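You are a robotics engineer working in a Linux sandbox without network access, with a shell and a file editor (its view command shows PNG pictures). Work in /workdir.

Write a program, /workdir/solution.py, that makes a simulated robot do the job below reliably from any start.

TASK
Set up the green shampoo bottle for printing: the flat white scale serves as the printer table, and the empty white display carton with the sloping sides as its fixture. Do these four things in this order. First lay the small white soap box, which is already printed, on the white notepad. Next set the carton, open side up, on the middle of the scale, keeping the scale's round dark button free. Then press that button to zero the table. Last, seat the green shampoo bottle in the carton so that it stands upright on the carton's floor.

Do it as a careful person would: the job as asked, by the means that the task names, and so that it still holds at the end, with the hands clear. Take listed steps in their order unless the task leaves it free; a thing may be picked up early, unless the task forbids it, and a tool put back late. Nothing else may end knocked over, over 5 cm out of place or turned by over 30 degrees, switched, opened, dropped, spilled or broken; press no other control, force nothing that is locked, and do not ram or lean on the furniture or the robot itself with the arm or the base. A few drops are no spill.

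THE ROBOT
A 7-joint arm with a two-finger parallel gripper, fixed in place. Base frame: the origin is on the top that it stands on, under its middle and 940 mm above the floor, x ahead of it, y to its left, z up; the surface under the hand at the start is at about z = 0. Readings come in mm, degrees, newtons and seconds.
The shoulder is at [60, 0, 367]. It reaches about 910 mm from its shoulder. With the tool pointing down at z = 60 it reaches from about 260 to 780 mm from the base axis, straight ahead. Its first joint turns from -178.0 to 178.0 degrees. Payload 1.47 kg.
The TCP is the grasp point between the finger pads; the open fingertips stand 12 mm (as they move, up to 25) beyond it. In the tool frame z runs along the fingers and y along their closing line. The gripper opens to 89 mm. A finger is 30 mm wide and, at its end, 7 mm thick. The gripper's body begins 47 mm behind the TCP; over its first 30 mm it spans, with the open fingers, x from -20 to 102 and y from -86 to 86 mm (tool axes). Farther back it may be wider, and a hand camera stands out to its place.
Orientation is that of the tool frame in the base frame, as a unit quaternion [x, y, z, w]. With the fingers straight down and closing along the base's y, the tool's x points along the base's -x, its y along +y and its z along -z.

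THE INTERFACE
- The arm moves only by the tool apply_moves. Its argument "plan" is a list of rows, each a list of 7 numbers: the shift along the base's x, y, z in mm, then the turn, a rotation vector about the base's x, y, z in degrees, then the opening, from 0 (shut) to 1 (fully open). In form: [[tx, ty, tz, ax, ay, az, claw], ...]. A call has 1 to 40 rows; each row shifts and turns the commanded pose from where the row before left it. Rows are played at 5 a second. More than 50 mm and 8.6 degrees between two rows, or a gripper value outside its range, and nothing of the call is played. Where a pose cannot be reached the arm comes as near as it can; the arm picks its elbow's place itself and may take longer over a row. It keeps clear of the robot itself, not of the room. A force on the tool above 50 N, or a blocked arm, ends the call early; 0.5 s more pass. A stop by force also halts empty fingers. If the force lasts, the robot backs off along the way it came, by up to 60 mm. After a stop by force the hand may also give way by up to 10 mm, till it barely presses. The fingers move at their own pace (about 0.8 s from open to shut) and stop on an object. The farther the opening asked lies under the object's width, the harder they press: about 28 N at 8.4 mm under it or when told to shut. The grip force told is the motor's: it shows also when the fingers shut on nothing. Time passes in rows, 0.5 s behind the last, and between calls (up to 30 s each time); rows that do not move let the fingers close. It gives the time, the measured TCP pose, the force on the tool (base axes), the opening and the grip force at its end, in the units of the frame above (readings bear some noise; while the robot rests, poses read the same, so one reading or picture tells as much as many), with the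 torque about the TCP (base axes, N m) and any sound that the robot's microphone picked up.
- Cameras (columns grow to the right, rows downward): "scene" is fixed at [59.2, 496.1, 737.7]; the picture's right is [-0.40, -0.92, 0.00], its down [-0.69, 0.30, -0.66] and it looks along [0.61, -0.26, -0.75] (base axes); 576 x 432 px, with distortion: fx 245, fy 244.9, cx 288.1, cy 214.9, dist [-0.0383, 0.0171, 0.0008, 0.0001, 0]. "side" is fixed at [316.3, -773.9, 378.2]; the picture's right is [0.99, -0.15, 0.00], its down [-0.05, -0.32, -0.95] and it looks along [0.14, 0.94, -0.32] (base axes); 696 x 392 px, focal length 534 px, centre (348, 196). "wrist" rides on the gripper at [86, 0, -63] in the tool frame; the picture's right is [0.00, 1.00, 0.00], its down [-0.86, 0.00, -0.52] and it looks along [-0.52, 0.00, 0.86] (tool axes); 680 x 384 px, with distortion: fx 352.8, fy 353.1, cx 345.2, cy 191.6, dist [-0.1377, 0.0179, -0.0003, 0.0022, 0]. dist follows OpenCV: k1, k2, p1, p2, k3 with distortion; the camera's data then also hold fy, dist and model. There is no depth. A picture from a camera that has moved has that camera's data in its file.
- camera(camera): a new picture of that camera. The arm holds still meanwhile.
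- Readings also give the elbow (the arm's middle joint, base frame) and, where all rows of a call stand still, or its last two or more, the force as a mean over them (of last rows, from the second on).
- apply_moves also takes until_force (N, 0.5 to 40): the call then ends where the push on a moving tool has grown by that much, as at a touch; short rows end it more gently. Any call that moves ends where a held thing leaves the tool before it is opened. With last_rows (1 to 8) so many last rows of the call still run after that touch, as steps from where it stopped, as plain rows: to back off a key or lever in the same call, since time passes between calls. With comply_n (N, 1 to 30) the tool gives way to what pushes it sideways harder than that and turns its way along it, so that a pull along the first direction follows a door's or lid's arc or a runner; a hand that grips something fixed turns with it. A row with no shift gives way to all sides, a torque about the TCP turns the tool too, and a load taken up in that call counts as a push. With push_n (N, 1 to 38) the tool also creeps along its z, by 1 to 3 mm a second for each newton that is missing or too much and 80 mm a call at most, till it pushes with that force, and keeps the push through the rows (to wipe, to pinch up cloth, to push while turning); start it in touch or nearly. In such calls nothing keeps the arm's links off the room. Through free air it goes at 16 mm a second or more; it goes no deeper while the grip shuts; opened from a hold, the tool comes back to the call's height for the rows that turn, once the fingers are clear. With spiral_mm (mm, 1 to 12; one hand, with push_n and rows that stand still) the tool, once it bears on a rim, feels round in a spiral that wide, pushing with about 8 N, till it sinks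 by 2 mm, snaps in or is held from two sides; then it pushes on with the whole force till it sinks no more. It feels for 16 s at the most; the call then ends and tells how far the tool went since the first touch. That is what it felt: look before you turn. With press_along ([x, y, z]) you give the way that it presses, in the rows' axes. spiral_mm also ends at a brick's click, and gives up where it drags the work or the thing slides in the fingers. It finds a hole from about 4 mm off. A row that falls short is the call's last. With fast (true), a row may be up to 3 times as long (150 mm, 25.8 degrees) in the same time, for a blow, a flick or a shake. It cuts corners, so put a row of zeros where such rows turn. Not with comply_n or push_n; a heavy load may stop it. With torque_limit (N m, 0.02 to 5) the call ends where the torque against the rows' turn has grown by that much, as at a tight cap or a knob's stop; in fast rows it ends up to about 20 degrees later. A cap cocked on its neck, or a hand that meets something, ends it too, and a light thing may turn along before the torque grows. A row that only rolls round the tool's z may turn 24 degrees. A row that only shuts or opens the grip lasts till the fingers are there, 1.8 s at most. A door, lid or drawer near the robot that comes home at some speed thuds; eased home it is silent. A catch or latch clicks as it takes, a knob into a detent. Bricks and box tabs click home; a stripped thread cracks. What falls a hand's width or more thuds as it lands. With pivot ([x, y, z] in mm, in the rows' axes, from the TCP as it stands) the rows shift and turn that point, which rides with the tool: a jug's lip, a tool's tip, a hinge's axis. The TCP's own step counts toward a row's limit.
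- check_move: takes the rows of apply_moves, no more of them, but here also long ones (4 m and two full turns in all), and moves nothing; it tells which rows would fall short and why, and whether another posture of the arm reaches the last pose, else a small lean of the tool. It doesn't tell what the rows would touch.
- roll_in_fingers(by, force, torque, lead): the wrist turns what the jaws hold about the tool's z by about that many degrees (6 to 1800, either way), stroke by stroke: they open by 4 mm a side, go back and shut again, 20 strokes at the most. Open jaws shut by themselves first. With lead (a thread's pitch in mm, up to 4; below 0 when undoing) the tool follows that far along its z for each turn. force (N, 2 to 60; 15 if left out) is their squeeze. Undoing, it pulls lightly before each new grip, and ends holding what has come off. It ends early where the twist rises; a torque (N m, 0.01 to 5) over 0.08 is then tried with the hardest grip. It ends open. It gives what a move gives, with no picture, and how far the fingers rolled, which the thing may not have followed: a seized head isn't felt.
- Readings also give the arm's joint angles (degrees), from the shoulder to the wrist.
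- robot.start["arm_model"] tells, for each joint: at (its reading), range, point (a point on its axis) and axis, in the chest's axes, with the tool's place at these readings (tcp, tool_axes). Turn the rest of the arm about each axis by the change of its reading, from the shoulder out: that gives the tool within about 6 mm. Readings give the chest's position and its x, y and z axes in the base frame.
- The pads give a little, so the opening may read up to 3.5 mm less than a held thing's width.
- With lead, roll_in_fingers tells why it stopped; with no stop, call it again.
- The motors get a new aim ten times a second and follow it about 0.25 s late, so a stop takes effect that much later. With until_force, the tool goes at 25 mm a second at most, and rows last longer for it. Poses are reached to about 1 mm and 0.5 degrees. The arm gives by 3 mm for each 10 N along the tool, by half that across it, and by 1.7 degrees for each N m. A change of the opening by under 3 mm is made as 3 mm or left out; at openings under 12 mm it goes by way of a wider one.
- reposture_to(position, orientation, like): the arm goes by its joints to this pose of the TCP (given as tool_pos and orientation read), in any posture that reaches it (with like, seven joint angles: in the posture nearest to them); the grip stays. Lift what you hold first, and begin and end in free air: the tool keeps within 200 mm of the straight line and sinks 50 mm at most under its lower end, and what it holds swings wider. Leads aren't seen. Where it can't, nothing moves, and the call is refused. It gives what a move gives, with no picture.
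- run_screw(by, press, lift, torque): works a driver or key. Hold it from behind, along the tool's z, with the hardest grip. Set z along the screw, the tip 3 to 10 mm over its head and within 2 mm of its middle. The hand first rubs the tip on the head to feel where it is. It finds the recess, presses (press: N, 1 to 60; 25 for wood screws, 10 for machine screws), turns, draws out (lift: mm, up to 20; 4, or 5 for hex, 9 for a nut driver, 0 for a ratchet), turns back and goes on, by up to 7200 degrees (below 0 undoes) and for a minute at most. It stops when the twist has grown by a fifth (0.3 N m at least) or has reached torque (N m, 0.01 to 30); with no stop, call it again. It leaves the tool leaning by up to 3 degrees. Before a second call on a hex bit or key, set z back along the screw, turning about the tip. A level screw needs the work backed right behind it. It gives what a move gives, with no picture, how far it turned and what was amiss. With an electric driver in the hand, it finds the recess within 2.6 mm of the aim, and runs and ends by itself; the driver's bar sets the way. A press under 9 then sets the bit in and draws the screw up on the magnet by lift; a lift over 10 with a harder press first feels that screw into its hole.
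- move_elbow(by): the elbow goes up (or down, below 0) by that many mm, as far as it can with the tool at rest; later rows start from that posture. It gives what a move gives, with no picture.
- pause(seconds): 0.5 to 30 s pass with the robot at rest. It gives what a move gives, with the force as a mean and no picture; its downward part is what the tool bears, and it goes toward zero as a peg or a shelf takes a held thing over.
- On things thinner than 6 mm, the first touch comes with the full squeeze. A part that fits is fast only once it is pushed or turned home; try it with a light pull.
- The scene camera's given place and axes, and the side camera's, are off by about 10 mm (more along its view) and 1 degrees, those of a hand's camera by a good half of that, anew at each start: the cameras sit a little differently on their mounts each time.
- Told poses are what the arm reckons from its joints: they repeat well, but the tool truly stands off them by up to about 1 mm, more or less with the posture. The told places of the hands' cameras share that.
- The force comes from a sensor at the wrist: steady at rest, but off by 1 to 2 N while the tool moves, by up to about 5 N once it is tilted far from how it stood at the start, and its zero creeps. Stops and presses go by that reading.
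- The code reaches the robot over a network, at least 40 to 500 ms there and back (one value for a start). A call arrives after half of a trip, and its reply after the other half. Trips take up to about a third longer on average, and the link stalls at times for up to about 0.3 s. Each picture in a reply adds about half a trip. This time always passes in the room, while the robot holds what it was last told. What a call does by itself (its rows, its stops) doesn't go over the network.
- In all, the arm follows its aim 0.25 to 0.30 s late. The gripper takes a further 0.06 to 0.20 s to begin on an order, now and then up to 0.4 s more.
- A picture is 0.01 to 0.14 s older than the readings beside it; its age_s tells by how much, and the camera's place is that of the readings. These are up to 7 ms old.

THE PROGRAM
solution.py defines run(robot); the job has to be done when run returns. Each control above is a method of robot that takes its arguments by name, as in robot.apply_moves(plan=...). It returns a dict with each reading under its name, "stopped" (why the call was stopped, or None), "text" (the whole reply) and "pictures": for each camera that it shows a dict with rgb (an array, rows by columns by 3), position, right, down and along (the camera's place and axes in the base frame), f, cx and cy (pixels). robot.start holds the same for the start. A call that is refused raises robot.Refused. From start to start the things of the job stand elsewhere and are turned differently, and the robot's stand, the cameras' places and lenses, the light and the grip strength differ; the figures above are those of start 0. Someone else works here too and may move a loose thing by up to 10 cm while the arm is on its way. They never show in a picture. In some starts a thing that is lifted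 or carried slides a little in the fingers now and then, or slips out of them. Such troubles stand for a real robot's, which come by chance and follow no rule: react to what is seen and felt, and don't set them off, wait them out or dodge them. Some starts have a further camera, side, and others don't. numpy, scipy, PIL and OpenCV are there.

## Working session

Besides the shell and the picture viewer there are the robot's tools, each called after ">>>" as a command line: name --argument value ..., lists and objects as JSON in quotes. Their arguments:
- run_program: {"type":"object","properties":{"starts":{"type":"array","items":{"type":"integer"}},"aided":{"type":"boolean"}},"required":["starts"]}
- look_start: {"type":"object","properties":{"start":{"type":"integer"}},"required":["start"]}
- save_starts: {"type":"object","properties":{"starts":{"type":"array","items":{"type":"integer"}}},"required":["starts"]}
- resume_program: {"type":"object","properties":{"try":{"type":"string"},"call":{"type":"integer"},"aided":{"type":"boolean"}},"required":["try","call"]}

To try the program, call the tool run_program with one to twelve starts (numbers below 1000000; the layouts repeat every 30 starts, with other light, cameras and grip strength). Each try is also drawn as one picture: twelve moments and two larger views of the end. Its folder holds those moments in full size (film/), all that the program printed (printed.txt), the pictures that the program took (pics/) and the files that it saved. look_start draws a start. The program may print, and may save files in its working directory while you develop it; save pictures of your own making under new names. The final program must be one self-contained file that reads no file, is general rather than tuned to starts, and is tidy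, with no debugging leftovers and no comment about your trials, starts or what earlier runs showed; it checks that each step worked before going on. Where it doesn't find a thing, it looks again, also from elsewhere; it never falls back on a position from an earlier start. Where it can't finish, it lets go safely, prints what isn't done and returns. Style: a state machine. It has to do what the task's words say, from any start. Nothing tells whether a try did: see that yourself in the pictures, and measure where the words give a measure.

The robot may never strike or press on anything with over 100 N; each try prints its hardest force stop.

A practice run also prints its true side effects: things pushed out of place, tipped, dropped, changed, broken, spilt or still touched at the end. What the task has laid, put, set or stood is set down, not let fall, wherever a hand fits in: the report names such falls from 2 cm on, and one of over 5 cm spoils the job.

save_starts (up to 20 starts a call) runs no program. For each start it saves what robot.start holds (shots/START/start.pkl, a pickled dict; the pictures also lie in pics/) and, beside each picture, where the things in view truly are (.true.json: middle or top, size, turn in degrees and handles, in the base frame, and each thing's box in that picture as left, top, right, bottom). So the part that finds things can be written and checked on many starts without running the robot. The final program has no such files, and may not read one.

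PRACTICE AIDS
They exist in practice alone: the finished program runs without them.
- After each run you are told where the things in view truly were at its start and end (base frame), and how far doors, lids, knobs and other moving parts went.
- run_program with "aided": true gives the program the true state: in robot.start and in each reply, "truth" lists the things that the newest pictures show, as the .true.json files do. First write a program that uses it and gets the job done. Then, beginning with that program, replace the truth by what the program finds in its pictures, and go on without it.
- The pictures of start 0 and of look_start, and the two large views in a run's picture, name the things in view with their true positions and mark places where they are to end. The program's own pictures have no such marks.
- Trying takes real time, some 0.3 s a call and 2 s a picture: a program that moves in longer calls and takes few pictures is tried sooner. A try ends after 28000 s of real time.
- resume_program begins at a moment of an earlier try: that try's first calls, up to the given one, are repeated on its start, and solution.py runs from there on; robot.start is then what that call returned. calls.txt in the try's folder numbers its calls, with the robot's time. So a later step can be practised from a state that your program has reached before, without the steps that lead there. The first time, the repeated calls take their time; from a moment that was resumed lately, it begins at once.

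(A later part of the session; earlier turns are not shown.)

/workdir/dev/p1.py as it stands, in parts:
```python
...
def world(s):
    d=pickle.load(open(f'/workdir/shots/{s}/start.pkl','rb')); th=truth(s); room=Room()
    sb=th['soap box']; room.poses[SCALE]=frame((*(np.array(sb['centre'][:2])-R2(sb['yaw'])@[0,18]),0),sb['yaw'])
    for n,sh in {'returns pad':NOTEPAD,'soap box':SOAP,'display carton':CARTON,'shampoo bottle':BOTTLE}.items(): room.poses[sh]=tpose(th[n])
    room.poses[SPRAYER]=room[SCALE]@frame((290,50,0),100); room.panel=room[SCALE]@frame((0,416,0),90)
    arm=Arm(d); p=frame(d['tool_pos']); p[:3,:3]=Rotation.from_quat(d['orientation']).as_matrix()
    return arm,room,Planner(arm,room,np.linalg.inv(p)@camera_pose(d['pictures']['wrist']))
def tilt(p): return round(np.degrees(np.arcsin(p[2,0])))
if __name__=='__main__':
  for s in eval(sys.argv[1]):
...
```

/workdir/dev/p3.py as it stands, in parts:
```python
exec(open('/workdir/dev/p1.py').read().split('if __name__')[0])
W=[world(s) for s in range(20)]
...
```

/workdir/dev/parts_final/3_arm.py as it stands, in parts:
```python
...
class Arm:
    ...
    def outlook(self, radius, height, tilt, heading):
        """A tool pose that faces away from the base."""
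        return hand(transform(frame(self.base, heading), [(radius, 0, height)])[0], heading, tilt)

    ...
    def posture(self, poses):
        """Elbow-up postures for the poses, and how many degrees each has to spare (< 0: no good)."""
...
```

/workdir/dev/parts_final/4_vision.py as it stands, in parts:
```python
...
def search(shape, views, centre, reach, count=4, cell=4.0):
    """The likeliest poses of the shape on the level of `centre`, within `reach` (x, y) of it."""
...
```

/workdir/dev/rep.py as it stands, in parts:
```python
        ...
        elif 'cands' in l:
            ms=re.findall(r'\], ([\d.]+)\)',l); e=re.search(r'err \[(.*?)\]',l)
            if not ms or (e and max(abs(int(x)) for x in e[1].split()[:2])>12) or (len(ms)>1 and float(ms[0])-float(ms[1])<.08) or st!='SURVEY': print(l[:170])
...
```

>>> run_program --starts '[486257]' --aided true

```text
start 486257: the program ran to its end; ended at 79 s after 37 calls; force stops 0; side effects: none; picture: runs/024_start486257/film.png
truly, at the start (base frame, mm): soap box middle [529.0, -390.0, 35.0], turned -45.0 degrees; returns pad middle [141.0, -341.0, 3.0], turned 147.0 degrees; display carton middle [604.0, -103.0, 48.0], turned -157.0 degrees; kitchen scale pan top [529.0, -390.0, 18.0], turned -45.0 degrees; kitchen scale tare button middle [494.0, -503.0, 19.0], slid to -0.0 (shut 0.0, open 2.0); shampoo bottle middle [670.0, -301.0, 91.0], turned -139.0 degrees; display carton top [604.0, -103.0, 3.0], turned -157.0 degrees; black cloth mask pack middle [394.0, 52.0, 27.0], turned 54.0 degrees; pink and green mask pack middle [428.0, 82.0, 22.0], turned 151.0 degrees; kids mask pack middle [435.0, 42.0, 6.0], turned 121.0 degrees; kids mask pack middle [339.0, 201.0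, 45.0], turned 71.0 degrees; kids mask pack middle [292.0, 220.0, 67.0], turned 142.0 degrees; kids mask pack middle [306.0, 243.0, 57.0], turned 134.0 degrees; black cloth mask pack middle [295.0, 205.0, 31.0], turned 103.0 degrees; kids mask pack middle [333.0, 247.0, 21.0], turned 55.0 degrees; kids mask pack middle [241.0, 298.0, 35.0], turned 173.0 degrees
truly, at the end (base frame, mm): soap box middle [529.0, -390.0, 35.0], turned -45.0 degrees; returns pad middle [141.0, -341.0, 3.0], turned 147.0 degrees; display carton middle [604.0, -103.0, 48.0], turned -157.0 degrees; kitchen scale pan top [529.0, -390.0, 18.0], turned -45.0 degrees; kitchen scale tare button middle [494.0, -503.0, 19.0], slid to -0.0 (shut 0.0, open 2.0); shampoo bottle middle [670.0, -301.0, 91.0], turned -139.0 degrees; display carton top [604.0, -103.0, 3.0], turned -157.0 degrees; black cloth mask pack middle [137.0, 324.0, 32.0], turned -136.0 degrees; white mask pack middle [171.0, 405.0, 13.0], turned -122.0 degrees
truly, parts that move: kitchen scale tare button slides from 0 (shut) to 2 (open) mm: -0 at the start, -0 to -0 on the way, -0 at the end
SURVEY: no place from which to see the scale
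PLAN: no place from which to see the notepad
PLAN: no place from which to see the notepad
PLAN: no place from which to see the notepad
PLAN: no place from which to see the notepad
PLAN: no place from which to see the notepad
PLAN: no place from which to see the notepad
PLAN: no place from which to see the notepad
PLAN: no place from which to see the notepad
PLAN: no place from which to see the notepad
Not done: lay the soap box on the notepad; set the carton on the middle of the scale; press the scale's button; seat the shampoo bottle in the carton.
```

```bash
cd /workdir && head -24 runs/024_start486257/dev.txt | cut -c1-220
```

```text
   0.0 SURVEY 
  16.4    reposture [  0. -30.   0. 103.   0.  64.   0.]
  25.3    reposture [-68. -31.  -0. 103.  -0.  64.   0.]
  37.3    reposture [  0. -30.   0. 122.   0.  68.   0.]
  46.3    reposture [ 77. -29.   2. 122.   1.  68.  -1.]
  46.3    align True [2.3 1.9 5.2] [-0.32  0.44  0.13] 
  46.3    cands spray bottle [([757, -573, 0], 0.78)] 
  46.3    cands shampoo bottle [([669, -302, 0], 0.8)] err [-1 -1  0] 
  46.3    cands carton [([603, -101, 0], 0.58)] err [-1  2  0] -1
  46.3    cands notepad [([139, -342, 0], 0.83), ([17, 427, 0], 0.47)] err [-2 -1  0] 0
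  46.3    cands soap box [([627, -564, 0], 0.59), ([36, 521, 0], 0.5), ([69, 499, 0], 0.45)] err [  98 -174  -18] 80
  46.3    cands soap box [([527, -391, 18], 0.67)] err [-2 -1  0] 0
  46.3    panel (np.float64(-417.0), np.float64(89.9))
  46.3 !! SETBACK Setback no place from which to see the scale
  46.3 RECOVER 
  46.3 PLAN soap box
  46.3 !! SETBACK Setback no place from which to see the notepad
  46.3 RECOVER soap box
  46.3 PLAN soap box
  46.3 !! SETBACK Setback no place from which to see the notepad
  46.3 RECOVER soap box
  46.3 PLAN soap box
  46.3 !! SETBACK Setback no place from which to see the notepad
  46.3 RECOVER soap box
```

>>> save_starts --starts '[20,21,22,23,24,25,26,27,28,29]'

```text
shots/20: start.pkl, pics/000_scene.true.json, pics/000_wrist.true.json, pics/000_side.true.json
shots/21: start.pkl, pics/000_scene.true.json, pics/000_wrist.true.json, pics/000_side.true.json
shots/22: start.pkl, pics/000_scene.true.json, pics/000_wrist.true.json, pics/000_side.true.json
shots/23: start.pkl, pics/000_scene.true.json, pics/000_wrist.true.json, pics/000_side.true.json
shots/24: start.pkl, pics/000_scene.true.json, pics/000_wrist.true.json, pics/000_side.true.json
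shots/25: start.pkl, pics/000_scene.true.json, pics/000_wrist.true.json, pics/000_side.true.json
shots/26: start.pkl, pics/000_scene.true.json, pics/000_wrist.true.json, pics/000_side.true.json
shots/27: start.pkl, pics/000_scene.true.json, pics/000_wrist.true.json, pics/000_side.true.json
shots/28: start.pkl, pics/000_scene.true.json, pics/000_wrist.true.json, pics/000_side.true.json
shots/29: start.pkl, pics/000_scene.true.json, pics/000_wrist.true.json, pics/000_side.true.json
```

```bash
cd /workdir && python - <<'P'
import re,glob
rows=[]
for f in sorted(glob.glob('runs/0*/dev.txt')):
    if f[5:8]<'008': continue
    ls=[l for l in open(f) if 'cands' in l]
    o={}
    for l in ls[:6]:
        k=re.search(r'cands (\w+)',l)[1]; ms=[float(x) for x in re.findall(r'\], ([\d.]+)\)',l)]
        if k=='soap' and k in o: k='onscale'
        o[k]=ms
    if 'onscale' in o: rows.append((f[5:-8],o))
print('soap  counter/onscale',[(r[0][4:].replace('start',''),r[1]['soap'][:2],r[1]['onscale'][:1]) for r in rows if r[1]['soap'] and r[1]['onscale'] and r[1]['soap'][0]>r[1]['onscale'][0]-.2 and abs(r[1]['soap'][0]-r[1]['onscale'][0])>.015 or len(r[1]['soap'])>1 and r[1]['soap'][1]>.5])
for k in ('onscale','notepad','carton','spray','shampoo'):
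    print(k,'min true',sorted(r[1][k][0] for r in rows if r[1].get(k))[:4],'min margin',sorted(round(r[1][k][0]-r[1][k][1],2) for r in rows if len(r[1].get(k,[]))>1)[:4])
exec(open('dev/p1.py').read().split('if __name__')[0])
arm=world(0)[0]
for r,z in ((290,480),(300,400),(320,400),(320,440),(330,420)): print(r,z,*arm.posture(arm.outlook(r,z,0,0)[None]))
P
```

```text
soap  counter/onscale [('11', [0.75, 0.51], [0.75]), ('2', [0.68, 0.55], [0.68]), ('13', [0.72, 0.54], [0.72]), ('14', [0.71, 0.55], [0.71]), ('9', [0.71, 0.53], [0.71]), ('3', [0.69, 0.53], [0.69]), ('5', [0.73, 0.51], [0.73]), ('16', [0.72, 0.51], [0.72]), ('17', [0.65, 0.55], [0.65]), ('18', [0.74, 0.54], [0.74]), ('32', [0.71, 0.52], [0.71]), ('33', [0.72, 0.58], [0.72]), ('38', [0.74, 0.53], [0.74]), ('62', [0.71, 0.56], [0.71]), ('63', [0.7, 0.51], [0.7]), ('40', [0.7, 0.56], [0.7]), ('43', [0.7, 0.52], [0.7]), ('486257', [0.59, 0.5], [0.67])]
onscale min true [0.62, 0.65, 0.65, 0.65] min margin [0.25, 0.3, 0.31]
notepad min true [0.56, 0.58, 0.63, 0.65] min margin [0.08, 0.14, 0.15, 0.17]
carton min true [0.51, 0.52, 0.53, 0.54] min margin []
spray min true [0.6, 0.63, 0.67, 0.68] min margin [0.1, 0.12, 0.14, 0.16]
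shampoo min true [0.72, 0.72, 0.73, 0.75] min margin [0.34]
290 480 [[  0.01 -35.07   0.   122.99   0.    92.07   0.01]] [56.01]
300 400 [[  0.01 -35.39   0.   136.42   0.    78.98   0.01]] [42.58]
320 400 [[  0.01 -31.23   0.   133.64   0.    77.59   0.01]] [45.36]
320 440 [[  0.01 -30.74   0.   126.76   0.    83.98   0.01]] [52.24]
330 420 [[  0.01 -29.09   0.   128.86   0.    80.23   0.01]] [50.14]
```

```bash
cd /workdir && ls && ls dev parts && wc -l parts/* && cat dev/ed.py dev/build.sh
```

```text
__pycache__
dev
parts
pics
runs
shots
solution.py
start0
dev:
019_start20.png
019_start22.png
aided_job.py
build.sh
e1.py
e2.py
e3.py
ed.py
f1.py
f2.py
f3.py
f4.py
fault.sh
faults.py
fix0.npy
kin0.py
lib.py
m1.png
m2.png
m3.png
mont.py
mounts.pkl
o1.txt
o2.txt
p1.py
p2.py
p3.py
parts_014
parts_018
parts_bak1
parts_final
rep.py
resume.sh
sheet.py
solution_final_019.py
summ.py
t1.py
t2.py
t3.py
t4.py
t5.py
tr.py
v1.py
v2.py
v3.py
v4.py
v5.py
v6.py
v7.py
v8.py
v9.py
vis0.py
wrap.py

parts:
1_head.py
2_shapes.py
3_arm.py
4_vision.py
5_plan.py
6_job.py
  132 parts/1_head.py
  316 parts/2_shapes.py
  261 parts/3_arm.py
  404 parts/4_vision.py
  233 parts/5_plan.py
  382 parts/6_job.py
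 1728 total
H,S,A,V,P,J=['/workdir/parts/'+n for n in ('1_head.py','2_shapes.py','3_arm.py','4_vision.py','5_plan.py','6_job.py')]
def sub(path, old, new):
    s=open(path).read(); assert s.count(old)==1,(path,old,s.count(old)); open(path,'w').write(s.replace(old,new))
def cut(path, start, end, new):
    s=open(path).read(); assert s.count(start)==1,(path,start,s.count(start)); a=s.index(start); b=len(s) if end is None else s.index(end,a+1); open(path,'w').write(s[:a]+new+s[b:])
cd /workdir; cat parts/[1-6]_*.py > solution.py; [ "$1" = dev ] && cat dev/wrap.py >> solution.py; python -m py_compile solution.py; wc -l solution.py
```

```bash
cd /workdir && cat parts/5_plan.py
```

```text
# ---------------------------------------------------------------- planning

SIGHT = unit(np.array([0.0, -0.13, 1.0]))   # camera frame: the middle of what the fingers leave free
LIFT = 25.0     # a carried thing stays low, this far above whatever is under it


@dataclass
class Transfer:
    """How a thing gets to its place: by which grasp, to which pose in its support's frame."""
    grasp: Grasp
    seat: np.ndarray
    way_out: list       # from the grasp out to where the hand waits and looks


def backed_off(pose):
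    """The tool pose drawn back and up, so that the fingers are off what they worked on."""
    return shifted(pose, 48 * unit(UP - pose[:3, 2]))


class Planner:
    """Chooses viewpoints, grasps and ways by simulating them in the room."""

    def __init__(self, arm, room, camera):
        self.arm, self.room, self.camera = arm, room, camera

    def gaps(self, poses, joints, opening, subject=None):
        """The least gap that the hand and the arm leave at each pose.

        The hand may come close to the `subject` that it works on, and its fingers to the ground."""
        obstacles = self.room.obstacles(but=subject)
        fingers = placed_balls(poses, finger_balls(opening))
        ground = clearance(fingers, self.room.ground())
        if subject is not None:
            ground = np.where(ground < 2.0, -np.inf, np.inf)
        return np.min([ground, clearance(fingers, obstacles + STAND),
                       clearance(placed_balls(poses, body_balls(opening)), obstacles + STAND + [CLUTTER]),
                       clearance(self.arm.link_balls(joints), obstacles + [CLUTTER])], axis=0)

    def rate(self, poses, opening, subject=None, least=0.5, wanted=25.0):
        """Postures for the poses and what each costs in closeness and strain (inf: no good)."""
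        joints, spare = self.arm.posture(poses)
        gaps = self.gaps(poses, joints, opening, subject)
        cost = 1.5 * np.maximum(wanted - gaps, 0) + 0.7 * np.maximum(20 - spare, 0) + 0.04 * np.abs(joints[:, 4])
        return joints, np.where((spare >= 0) & (gaps >= least), cost, np.inf)

    def simulate(self, joints, poses, opening, subject=None):
        """The gaps along the way through the poses; they are -inf where the arm can't follow."""
        way = resample(poses, 20.0, 5.0)
        postures, spare = self.arm.track(joints, way)
        able = spare >= min(0.0, self.arm.spare(joints)) - 3.0
        return np.where(able, self.gaps(way, postures, opening, subject), -np.inf)

    def drawn_in(self, pose, height):
        """The pose raised to `height` and brought toward the base, where there is room to turn."""
        outward = (pose[:3, 3] - self.arm.base) * (1, 1, 0)
        radius, rise = np.linalg.norm(outward), max(height - pose[2, 3], 0.0)
        change = max(340 - radius, 0.0) - min(max(radius - 430, 0.0), 1.2 * rise)
        return shifted(pose, change * outward / radius + (0, 0, rise))

    def free_way(self, start, joints, goal, opening):
        """A way for the empty hand, as direct as the room allows, or None."""
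        ends = np.array([start, goal])
        end_gaps = self.gaps(ends, np.array([joints, self.arm.posture(ends)[0][1]]), opening)
        wanted, best = min(35.0, end_gaps.min() - 3.0), (-np.inf, None)
        ways = [[goal]] if apart(start, goal)[1] < 40 else []
        for height in (None, 260, 340, 420, 500):
            first, last = (pose if height is None else self.drawn_in(pose, height) for pose in ends)
            (target,), (spare,) = self.arm.posture(last[None])
            if spare > -10:
                begin = self.arm.track(joints, resample([start, first], 20.0, 5.0))[0][-1]
                ways.append([first, *self.arm.forward(np.linspace(begin, target, 16)[1:-1])[0], last, goal])
        for way in ways:
            gap = self.simulate(joints, [start, *way], opening).min()
            if gap >= wanted:
                return way
            best = max(best, (gap, way), key=lambda pair: pair[0])
        return best[1] if best[0] >= min(8.0, wanted - 2.0) else None

    def swing_is_clear(self, joints, others, opening):
        """Whether the arm has room to change from one posture to the other."""
        postures = np.linspace(joints, others, 9)
        return self.gaps(self.arm.forward(postures)[0], postures, opening).min() > 20.0

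    def viewpoints(self, joints, target, distance, shape, eyes=(), slant=15.0):
        """Tool poses that show the point `target` of a thing, the best first, unlike the views from `eyes`."""
        sight = self.camera[:3, :3] @ SIGHT
        poses, costs = [], []
        for heading, tilt, stretch in product(range(0, 360, 15), (-15, 0, 12, 24, 36, 48, 60, 72), (1.0, 1.25, 1.6)):
            pose = hand((0, 0, 0), heading, tilt)
            ray = pose[:3, :3] @ sight
            alike = sum(max(30 - angle_between(ray, target - eye), 0.0) for eye in eyes)
            poses.append(shifted(pose, target - stretch * distance * ray - pose[:3, :3] @ self.camera[:3, 3]))
            costs.append(0.7 * abs(angle_between(ray, -UP) - slant) + 60 * (stretch - 1) + 2 * alike)
        poses = np.array(poses)
        postures, strain = self.rate(poses, FULL_OPENING, least=25.0, wanted=60.0)
        sprawl = np.maximum(postures[:, [1, 5]] - (45, 95), 0).sum(axis=1)
        costs = np.array(costs) + 0.5 * strain + sprawl + 0.12 * np.abs(postures - joints).max(axis=1)
        chosen = np.argsort(costs)[:40]
        around = target + np.array([(0, 0, 0), (45, 0, 0), (-45, 0, 0), (0, 45, 0), (0, -45, 0)])
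        screens = self.room.screens(shape)
        for i in chosen:
            eye = (poses[i] @ self.camera)[:3, 3]
            costs[i] += 25 * hidden_by(screens, eye, around, 20.0).sum()
        return [poses[i] for i in sorted(chosen, key=costs.__getitem__)[:8] if np.isfinite(costs[i])]

    def way_out(self, pose, joints, opening, subject, target):
        """A way from `pose` at the subject out into free air that keeps the point `target` in view, or None."""
        ahead, outward = unit(np.array([pose[:3, 0], pose[:3, 3] - self.arm.base]) * (1, 1, 0))
        away = -outward if self.room.panel is None else -self.room.panel[:3, 0]
        clear, hovers, costs = backed_off(pose), [], []
        for lean in (0 * UP, 0.8 * outward, 1.8 * outward, -0.8 * outward, 0.8 * away):
            for reach in (-1.0, -0.5, 0.0, 0.5, 1.0, 2.0):
                hovers.append(shifted(clear, 77 * unit(UP + reach * ahead + lean)))
                aside = angle_between(local(hovers[-1] @ self.camera, target), SIGHT)
                costs.append(max(aside - 5, 0) + 4 * abs(reach) + 6 * np.linalg.norm(lean))
        costs = costs + 0.5 * self.rate(np.array(hovers), opening, least=8.0, wanted=30.0)[1]
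        for i in np.argsort(costs)[:8]:
            way = [pose, clear, hovers[i]]
            if (np.isfinite(costs[i]) and self.simulate(joints, way, opening, subject).min() >= 0.0
                    and self.simulate(joints, way, opening)[-4:].min() >= 0.0):
                return way[1:]
        return None

    def ground_tracks(self, held, start, end):
        """Ways of the tool from `start` to `end` that differ in their curve and in when the hand turns."""
        (first, last), _ = self.arm.posture(np.array([start, end]))
        expected = (last[0] - first[0]) - (last[6] - first[6])
        turn = expected + wrap(bearing(end[:3, 1]) - bearing(start[:3, 1]) - expected)
        pitch = Rotation.from_matrix((frame(yaw=turn) @ start)[:3, :3].T @ end[:3, :3]).as_rotvec()
        source, line = (start @ held)[:3, 3], (end @ held - start @ held)[:3, 3]
        across = unit(np.cross(line, UP))
        for bulge, (early, late) in product((0, 45, -45, 90, -90, 140, -140), ((0.2, 0.85), (0.5, 1.0), (0.0, 0.5))):
            track = []
            for share in np.linspace(0.0, 1.0, 31):
                done = ramp(share, early, late)
                pose = frame(yaw=done * turn) @ start
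                pose[:3, :3] = pose[:3, :3] @ Rotation.from_rotvec(done * pitch).as_matrix()
                spot = source + share * line + bulge * np.sin(np.pi * share) * across
                track.append(shifted(pose, spot - (pose @ held)[:3, 3]))
            yield np.array(track), abs(bulge)

    def way_up(self, grasp, start, joints):
        """The tool's way that stands the fallen bottle up, or None.

        Its foot stays down meanwhile, as it would droop from a grip on the cap alone."""
        for spin in (0, 50, -50, 100, -100):
            poses = FALLEN_BOTTLE.righting(start @ np.linalg.inv(grasp.pose), spin)
            way = [start, *(poses @ grasp.pose)]
            gaps = clearance(placed_balls(poses, BOTTLE.balls), self.room.obstacles(but=BOTTLE))
            if gaps.min() > min(gaps[0], 0.0) - 6.0 and self.simulate(joints, way, grasp.width, BOTTLE).min() > 2.0:
                return way
        return None

    def carry_ways(self, shape, grasp, start, joints, end):
        """Clear ways of the loaded tool from `start` to just above `end`, the lowest first."""
        held = np.linalg.inv(grasp.pose)
        lead = [start] if shape.form(start @ held) is shape else self.way_up(grasp, start, joints)
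        if lead is None:
            return
        load = placed_balls(held, shape.balls)
        balls = np.r_[hand_balls(grasp.width), load, placed_balls(shifted(held, -shape.sag * held[:3, 2]), shape.balls)]
        solids = self.room.obstacles(but=shape) + self.room.ground() + STAND
        lifted = shifted(np.array([lead[-1], end]), (0, 0, LIFT))
        end_gaps = gaps_to(placed_balls(lifted, balls), solids)
        ways = []
        for track, bulge in self.ground_tracks(held, lead[-1], end):
            from_ends = np.linalg.norm((track @ held)[:, None, :2, 3] - (lifted @ held)[:, :2, 3], axis=-1)
            wanted = np.minimum((end_gaps[:, None] + 0.25 * from_ends).min(axis=-1) - 1.0, 10.0)
            track = shifted(track, np.outer((placed_balls(track, load) @ (0, 0, 1, -1)).min(axis=1), (0, 0, -1)))
            heights = np.full(len(track), np.inf)
            for height in np.arange(CLUTTER_HEIGHT + 10.0 if bulge else LIFT, 225.0, 9.0):
                rest = np.flatnonzero(np.isinf(heights))
                if len(rest):
                    gaps = gaps_to(placed_balls(shifted(track[rest], (0, 0, height)), balls), solids)
                    heights[rest[(gaps >= wanted[:, rest]).all(axis=0)]] = height
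            if np.isfinite(heights).all():
                marks = np.arange(len(track))
                heights = (maximum_filter1d(heights, 3) - 14.0 * np.abs(marks[:, None] - marks)).max(axis=1)
                ways.append((heights.max() + heights.mean() + 0.12 * bulge, shifted(track, np.outer(heights, UP))))
        for _, way in sorted(ways, key=lambda pair: pair[0])[:10]:
            if self.simulate(joints, [*lead, *way, end], grasp.width, shape).min() >= 0.0:
                yield [*lead[1:], *way]

    def transfers(self, shape, support, seats, joints, shunned=()):
        """Workable ways to bring the thing to one of the seats in the frame `support`, the best first.

        Grasps near the `shunned` tool poses come last."""
        here = self.room[shape]
        grasps = [grasp for grasp in shape.form(here).grasps()
                  if clearance(placed_balls(grasp.pose, hand_balls(grasp.opening)), shape.solids) >= 4.0]
        starts = here @ np.array([grasp.pose for grasp in grasps])
        opening = grasps[0].opening
        picks, pick_costs = self.rate(starts, opening, shape)
        pick_costs += [grasp.cost for grasp in grasps] + 0.03 * np.abs(picks - joints).max(axis=1)
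        pick_costs += [sum(max(60 - sum(apart(start, pose)), 0) for pose in shunned) for start in starts]
        pairs = [(i, seat, cost) for i in np.argsort(pick_costs)[:60] if np.isfinite(pick_costs[i])
                 for seat, cost in seats]
        if not pairs:
            return
        ends = np.array([support @ seat @ grasps[i].pose for i, seat, _ in pairs])
        drops, costs = self.rate(ends, grasps[0].release, shape)
        costs += [pick_costs[i] + cost + 0.06 * np.abs(drop - picks[i]).max()
                  for (i, _, cost), drop in zip(pairs, drops)]
        ways_out, tried = {}, Counter()
        for k in np.argsort(costs):
            i, seat, _ = pairs[k]
            if np.isinf(costs[k]) or tried.total() >= 40:
                return
            if i not in ways_out:
                ways_out[i] = self.way_out(starts[i], picks[i], opening, shape, shape.middle(here))
            if ways_out[i] is not None and tried[i] < 5:
                tried[i] += 1
                if (self.way_out(ends[k], drops[k], grasps[i].release, shape, shape.middle(support @ seat))
                        and any(self.carry_ways(shape, grasps[i], starts[i], picks[i], ends[k]))):
                    yield Transfer(grasps[i], seat, ways_out[i])

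    def presses(self, joints):
        """Poses of the shut hand that just touch the scale's button, each with its way out."""
        button = transform(self.room[SCALE], [SCALE.button])[0]
        poses, costs = [], []
        for heading, tilt in product(range(0, 360, 15), (0, -12, 12, -24, 24, 36)):
            pose = hand((0, 0, 0), heading, tilt)
            contact = (-12.0 * np.sign(tilt), 0.0, tip_length(0.0))
            poses.append(shifted(pose, button - pose[:3, :3] @ contact))
            costs.append(abs(tilt) + 8.0 * (tilt != 0))
        postures, strain = self.rate(shifted(np.array(poses), (0, 0, 2)), 0.0, SCALE)
        costs = np.array(costs) + strain + 0.05 * np.abs(postures - joints).max(axis=1)
        for i in np.argsort(costs)[:20]:
            way = self.way_out(poses[i], postures[i], 0.0, SCALE, button) if np.isfinite(costs[i]) else None
            if way is not None:
                yield poses[i], way
```

```bash
cd /workdir && cat parts/1_head.py parts/3_arm.py
```

```text
"""Set up the shampoo bottle for printing.

Soap box onto the notepad, carton onto the scale, zero the scale, bottle into the carton.
Things are found by fitting their shapes to pictures of the wrist camera, and every move is
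simulated against a model of what was seen before it is made. Units: mm, degrees, newtons.
"""
from collections import Counter
from dataclasses import dataclass
from enum import Enum, auto
from functools import cache
from itertools import product

import cv2
import numpy as np
from scipy.ndimage import maximum_filter1d
from scipy.optimize import least_squares, linprog
from scipy.spatial.transform import Rotation


class Setback(Exception):
    """A step did not go as meant; the state machine decides what follows."""


# ---------------------------------------------------------------- geometry

UP = np.array([0.0, 0.0, 1.0])


def frame(position=(0, 0, 0), yaw=0.0, pitch=0.0, roll=0.0):
    pose = np.eye(4)
    pose[:3, :3] = Rotation.from_euler("ZYX", [yaw, pitch, roll], degrees=True).as_matrix()
    pose[:3, 3] = position
    return pose


def hand(position, heading, tilt=0.0):
    """Tool pose with the camera side toward `heading`, the fingers leaning that way by `tilt`."""
    return frame(position, heading, -tilt, 180.0)


def shifted(pose, by):
    moved = pose.copy()
    moved[..., :3, 3] += by
    return moved


def transform(pose, points):
    """Points (n, 3) in the frame of one pose, or of each of many."""
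    return np.asarray(points, float) @ np.swapaxes(pose[..., :3, :3], -1, -2) + pose[..., None, :3, 3]


def local(pose, points):
    return (np.asarray(points, float) - pose[:3, 3]) @ pose[:3, :3]


def bearing(vector):
    return np.degrees(np.arctan2(vector[..., 1], vector[..., 0]))


def wrap(angle):
    return (angle + 180.0) % 360.0 - 180.0


def unit(vector):
    return vector / np.maximum(np.linalg.norm(vector, axis=-1, keepdims=True), 1e-9)


def angle_between(a, b):
    return np.degrees(np.arccos(np.clip(unit(a) @ unit(b), -1.0, 1.0)))


def step_between(a, b):
    """Shift and rotation vector, in base axes, from pose a to pose b."""
    turn = Rotation.from_matrix(b[:3, :3] @ a[:3, :3].T).as_rotvec(degrees=True)
    return b[:3, 3] - a[:3, 3], turn


def apart(a, b):
    """Distance and angle between two poses."""
    return tuple(float(np.linalg.norm(part)) for part in step_between(a, b))


def partway(a, b, share):
    """The pose at a share of the way from pose a to pose b."""
    shift, turn = step_between(a, b)
    pose = shifted(a, share * shift)
    pose[:3, :3] = Rotation.from_rotvec(share * turn, degrees=True).as_matrix() @ pose[:3, :3]
    return pose


def resample(poses, mm, degrees):
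    """The way through `poses` in even steps no longer than mm and degrees, without its start."""
    spans = [max(d / mm, a / degrees, 1e-6) for d, a in map(apart, poses[:-1], poses[1:])]
    marks = np.r_[0.0, np.cumsum(spans)]
    way = []
    for mark in np.linspace(0.0, marks[-1], int(np.ceil(marks[-1])) + 1)[1:]:
        i = min(np.searchsorted(marks, mark) - 1, len(spans) - 1)
        way.append(partway(poses[i], poses[i + 1], (mark - marks[i]) / spans[i]))
    return np.array(way)


@dataclass
class Box:
    """A solid: an oriented box, grown by `radius` on every side."""
    pose: np.ndarray
    half: np.ndarray
    radius: float = 0.0

    @classmethod
    def between(cls, low, high, radius=0.0):
        low, high = np.array(low, float), np.array(high, float)
        return cls(frame((low + high) / 2), (high - low) / 2 - radius, radius)

    def placed(self, pose, margin=0.0):
        return Box(pose @ self.pose, self.half, self.radius + margin)

    def distance(self, points):
        beyond = np.abs(local(self.pose, points)) - self.half
        outside = np.linalg.norm(np.maximum(beyond, 0.0), axis=-1)
        return outside + np.minimum(beyond.max(axis=-1), 0.0) - self.radius


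def hidden_by(solids, eye, points, slack=5.0):
    """Which points lie more than `slack` behind one of the solids, as seen from `eye`."""
    inverse = np.linalg.inv([solid.pose for solid in solids])
    half = np.array([solid.half + 0.8 * solid.radius for solid in solids])[:, None]
    start = transform(inverse, [eye])
    ray = unit(transform(inverse, points) - start)
    ray[np.abs(ray) < 1e-6] = 1e-6
    one, other = (-half - start) / ray, (half - start) / ray
    enter, leave = np.minimum(one, other).max(axis=-1), np.maximum(one, other).min(axis=-1)
    return ((enter < leave) & (leave > 0) & (enter < np.linalg.norm(points - eye, axis=-1) - slack)).any(axis=0)


# ---------------------------------------------------------------- the arm and the room

FULL_OPENING = 89.0
FINGER_HALF_WIDTH = 15.0
PANEL_HEIGHT = 383.0
CLUTTER_HEIGHT = 34.0       # low things are not looked for, but passed over
COUNTER = Box.between((-2000, -2000, -100), (2000, 2000, 0))
CLUTTER = Box.between((-2000, -2000, -100), (2000, 2000, CLUTTER_HEIGHT))
PANEL_AND_WALL = [Box.between((0, -2000, -100), (500, 2000, PANEL_HEIGHT + 10)),
                  Box.between((20, -2000, -100), (500, 2000, 2000))]
STAND = [Box.between((-142, -130, 60), (142, 220, 102)),
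         Box.between((-125, -125, -125), (125, 125, 125), 125.0),
         Box.between((-5, -65, 0), (125, 65, 430), 65.0),
         Box.between((-135, 140, 0), (-75, 200, 1100), 30.0)]


def tip_length(opening):
    """How far the fingertips stand beyond the TCP; they swing on links."""
    return np.sqrt(55.0 ** 2 - (opening / 2 - 8.6) ** 2) - 29.7


def mirrored(balls):
    return np.array(balls + [(x, -y, z, r) for x, y, z, r in balls if y], float)


def finger_balls(opening):
    """Balls (x, y, z, radius) in the tool frame that cover the fingers."""
    tip, inner = tip_length(opening), opening / 2
    return mirrored([(x, inner + 3.5, tip - back, 4) for x in (-11, 0, 11) for back in (4, 14, 24)]
                    + [(x, inner + 8, tip - back, 8) for x in (-7, 7) for back in (24, 38)]
                    + [(x, inner + 13, tip - 52, 12) for x in (-5, 5)])


def body_balls(opening):
    """Balls that cover the rest of the hand, with its camera."""
    return mirrored([(-14, 40, -57, 14), (14, 40, -57, 14), (0, opening / 2 + 28, tip_length(opening) - 65, 15),
                     (0, 44 + opening / 3, -48 - opening / 4, 14), (0, 28, -72, 27), (0, 20, -105, 36),
                     (0, 15, -140, 40), (0, 0, -72, 27), (0, 0, -175, 48), (0, 0, -240, 50),
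                     (-44, 0, -100, 30), (88, 0, -78, 25), (55, 0, -108, 14)])


def hand_balls(opening):
    return np.r_[finger_balls(opening), body_balls(opening)]


def placed_balls(poses, balls):
    centres = transform(poses, balls[:, :3])
    return np.concatenate([centres, np.broadcast_to(balls[:, 3:], centres.shape[:-1] + (1,))], axis=-1)


def gaps_to(balls, solids):
    """For each solid, the least gap between it and each set of balls (..., n, 4)."""
    return np.array([(solid.distance(balls[..., :3]) - balls[..., 3]).min(axis=-1) for solid in solids])


def clearance(balls, solids):
    return gaps_to(balls, solids).min(axis=0)


class Arm:
    """Kinematics from the robot's own arm model, for many postures at a time."""

    def __init__(self, start):
        model, chest = start["arm_model"], np.array(start["chest position"])
        self.home, self.limits = np.array(model["at"]), np.array(model["range"])
        self.points, self.axes = np.array(model["point"]) + chest, unit(np.array(model["axis"]))
        self.tool = frame(np.array(model["tcp"]) + chest)
        self.tool[:3, :3] = Rotation.from_matrix(np.array(model["tool_axes"]).T).as_matrix()
        self.base = self.points[0] * (1, 1, 0)

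    def outlook(self, radius, height, tilt, heading):
        """A tool pose that faces away from the base."""
        return hand(transform(frame(self.base, heading), [(radius, 0, height)])[0], heading, tilt)

    def forward(self, joints):
        """Tool poses, and a point on and the direction of each joint's axis."""
        chain, points, axes = np.tile(np.eye(4), (len(joints), 1, 1)), [], []
        for point, axis, angle in zip(self.points, self.axes, (joints - self.home).T):
            turn = chain[:, :3, :3]
            points.append(turn @ point + chain[:, :3, 3])
            axes.append(turn @ axis)
            turn = turn @ Rotation.from_rotvec(angle[:, None] * axis, degrees=True).as_matrix()
            chain[:, :3, :3], chain[:, :3, 3] = turn, points[-1] - turn @ point
        return chain @ self.tool, np.stack(points, axis=1), np.stack(axes, axis=1)

    def _approach(self, joints, goals, free, rounds):
        """Least joint motion toward the goals, which is how the controller moves."""
        for _ in range(rounds):
            poses, points, axes = self.forward(joints)
            turn = Rotation.from_matrix(goals[:, :3, :3] @ poses[:, :3, :3].transpose(0, 2, 1))
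            error = np.c_[(goals[:, :3, 3] - poses[:, :3, 3]) / 300, turn.as_rotvec()]
            effect = np.concatenate([np.cross(axes, poses[:, None, :3, 3] - points) / 300, axes], axis=2)
            effect = effect * np.array(free)[:, None]
            square = effect.transpose(0, 2, 1) @ effect + 2e-4 * np.eye(6)
            change = (effect @ np.linalg.solve(square, error[..., None]))[..., 0]
            joints = joints + np.degrees(change / np.maximum(1, np.abs(change).max(axis=1) / 0.35)[:, None])
        return joints, np.abs(error).max(axis=1) < 0.006

    def posture(self, poses):
        """Elbow-up postures for the poses, and how many degrees each has to spare (< 0: no good)."""
        joints = np.tile([0.0, 10, 0, 100, 0, 60, 0], (len(poses), 1))
        joints[:, 0] = bearing(poses[:, :3, 3] - 247 * poses[:, :3, 2] - self.base)
        joints[:, 6] = wrap(joints[:, 0] - bearing(poses[:, :3, 1]) - 90)
        joints, reached = self._approach(joints, poses, (1, 1, 0, 1, 1, 1, 1), 25)
        joints[:, 6] = wrap(joints[:, 6])
        return joints, np.where(reached, self.spare(joints), -99.0)

    def track(self, joints, poses):
        """The postures that the controller passes through along the poses, and their spare."""
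        joints, way, spare = np.array([joints], float), [], []
        for pose in poses:
            joints, reached = self._approach(joints, pose[None], (1,) * 7, 3)
            way.append(joints[0])
            spare.append(self.spare(joints)[0] if reached[0] else -99.0)
        return np.array(way), np.array(spare)

    def spare(self, joints):
        """Degrees left to the joints' ends, to a stretched elbow and to a straight wrist."""
        low, high = self.limits[:, 0] + 2.0, self.limits[:, 1] - 2.0
        low[3], low[5] = 30.0, 8.0
        return np.minimum(joints - low, high - joints).min(axis=-1)

    def link_balls(self, joints):
        """Balls that cover the forearm and the wrist."""
        _, points, axes = self.forward(joints)
        elbow, wrist, side = points[:, 3], points[:, 4], axes[:, 5]
        balls = [(elbow, 85), (0.65 * elbow + 0.35 * wrist, 70), (0.3 * elbow + 0.7 * wrist, 70),
                 (wrist, 55), (wrist + 60 * side, 50), (wrist - 60 * side, 50)]
        return np.stack([np.c_[centre, np.full(len(joints), r)] for centre, r in balls], axis=1)


class Room:
    """What has been seen so far: the pose of each thing and of the counter's back panel."""

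    def __init__(self):
        self.poses = {}
        self.panel = None

    def __getitem__(self, shape):
        return self.poses[shape]

    def __contains__(self, shape):
        return shape in self.poses

    def screens(self, shape):
        """The solids that may stand between the camera and the thing."""
        return STAND + [solid.placed(pose) for other, pose in self.poses.items() if other is not shape
                        for solid in other.solids]

    def ground(self):
        return [COUNTER] + [shape.solids[0].placed(pose) for shape, pose in self.poses.items() if shape.flat]

    def obstacles(self, but=None):
        solids = [solid.placed(pose, shape.wariness) for shape, pose in self.poses.items()
                  if shape is not but and not shape.flat for solid in shape.solids]
        if self.panel is not None:
            solids += [solid.placed(self.panel, 3.0) for solid in PANEL_AND_WALL]
        return solids

    def misfit(self, shape):
        return shape.form(self[shape]).misfit(np.linalg.inv(self[shape.support]) @ self[shape])

    def fallen(self, shape):
        return shape.form(self[shape]) is not shape

    def settled(self, shape, pose, slack=0.0):
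        """The pose in which the thing would rest there, with its weight lowest.

        What it overlaps by less than `slack` is taken to lie beside it."""
        upright = frame((*pose[:2, 3], 0.0), bearing(pose[:3, 0]))
        spread = np.linspace(-0.48, 0.48, 16)
        sole = lattice(spread * shape.size[0], spread * shape.size[1], [0])
        heights = np.zeros(len(sole))
        for other in shape.rests_on:
            if other in self:
                spots = local(self[other], transform(upright, sole))
                over = (np.abs(spots[:, :2]) < np.array(other.size[:2]) / 2 - slack).all(axis=1)
                heights[over] = np.maximum(heights[over], self[other][2, 3] + other.floor)
        plane = linprog((*shape.balance, 1), A_ub=-(sole + (0, 0, 1)), b_ub=-heights, bounds=(None, None)).x
        pitch, roll = np.degrees(np.arctan(plane[:2]))
        return upright @ frame((0, 0, plane[2]), 0.0, -pitch, roll)


class Mover:
    """Drives the arm along poses and keeps count of where it was told to be."""

    def __init__(self, robot):
        self.robot, self.reading = robot, robot.start
        self.aim = self.pose
        self.grip = self.opening

    @property
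    def pose(self):
        pose = frame(self.reading["tool_pos"])
        pose[:3, :3] = Rotation.from_quat(self.reading["orientation"]).as_matrix()
        return pose

    @property
    def joints(self):
        return np.array(self.reading["joint angles"], float)

    @property
    def opening(self):
        return float(np.clip(self.reading["opening"], 0.0, FULL_OPENING))

    def _rows(self, poses):
        claw = float(self.grip / FULL_OPENING)
        return [[*map(float, np.concatenate(step_between(a, b))), claw]
                for a, b in zip([self.aim, *poses[:-1]], poses)]

    def allows(self, poses):
        """Whether the controller would go through the poses without falling short."""
        way = resample([self.aim, *poses], 30.0, 8.0)
        way = way[np.unique(np.linspace(0, len(way) - 1, 40).round().astype(int))]
        return "fall short" not in self.robot.check_move(plan=self._rows(way))["text"]

    def follow(self, poses, mm=40.0, degrees=7.0, **options):
        """Go through the poses at mm and degrees a row. Returns why it stopped early, or None."""
        way = [*resample([self.aim, *poses], mm, degrees), poses[-1]]
        for first in range(0, len(way), 40):
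            part = way[first:first + 40]
            self.reading = self.robot.apply_moves(plan=self._rows(part), **options)
            distance, angle = apart(self.pose, part[-1])
            if self.reading["stopped"] or distance > 8.0 or angle > 4.0:
                self.aim = self.pose
                return self.reading["stopped"] or "the arm fell short"
            self.aim = part[-1]
        return None

    def go(self, poses, **options):
        stopped = self.follow(poses, **options)
        if stopped:
            raise Setback(stopped)

        self.grip = opening
        self.reading = self.robot.apply_moves(plan=self._rows([self.aim, self.aim]))
        if self.reading["stopped"]:
            self.aim = self.pose

    def take_posture(self, joints):
        """Bring the arm to the posture nearest to `joints` that keeps the tool where it is."""
        try:
            self.reading = self.robot.reposture_to(
                position=self.aim[:3, 3].tolist(), like=joints.tolist(),
                orientation=Rotation.from_matrix(self.aim[:3, :3]).as_quat().tolist())
        except self.robot.Refused:
            self.raise_elbow()
        if self.reading["stopped"]:
            self.aim = self.pose

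    def raise_elbow(self):
        try:
            self.reading = self.robot.move_elbow(by=200)
        except self.robot.Refused:
            pass

    def picture(self):
        return self.robot.camera(camera="wrist")["pictures"]["wrist"]
```

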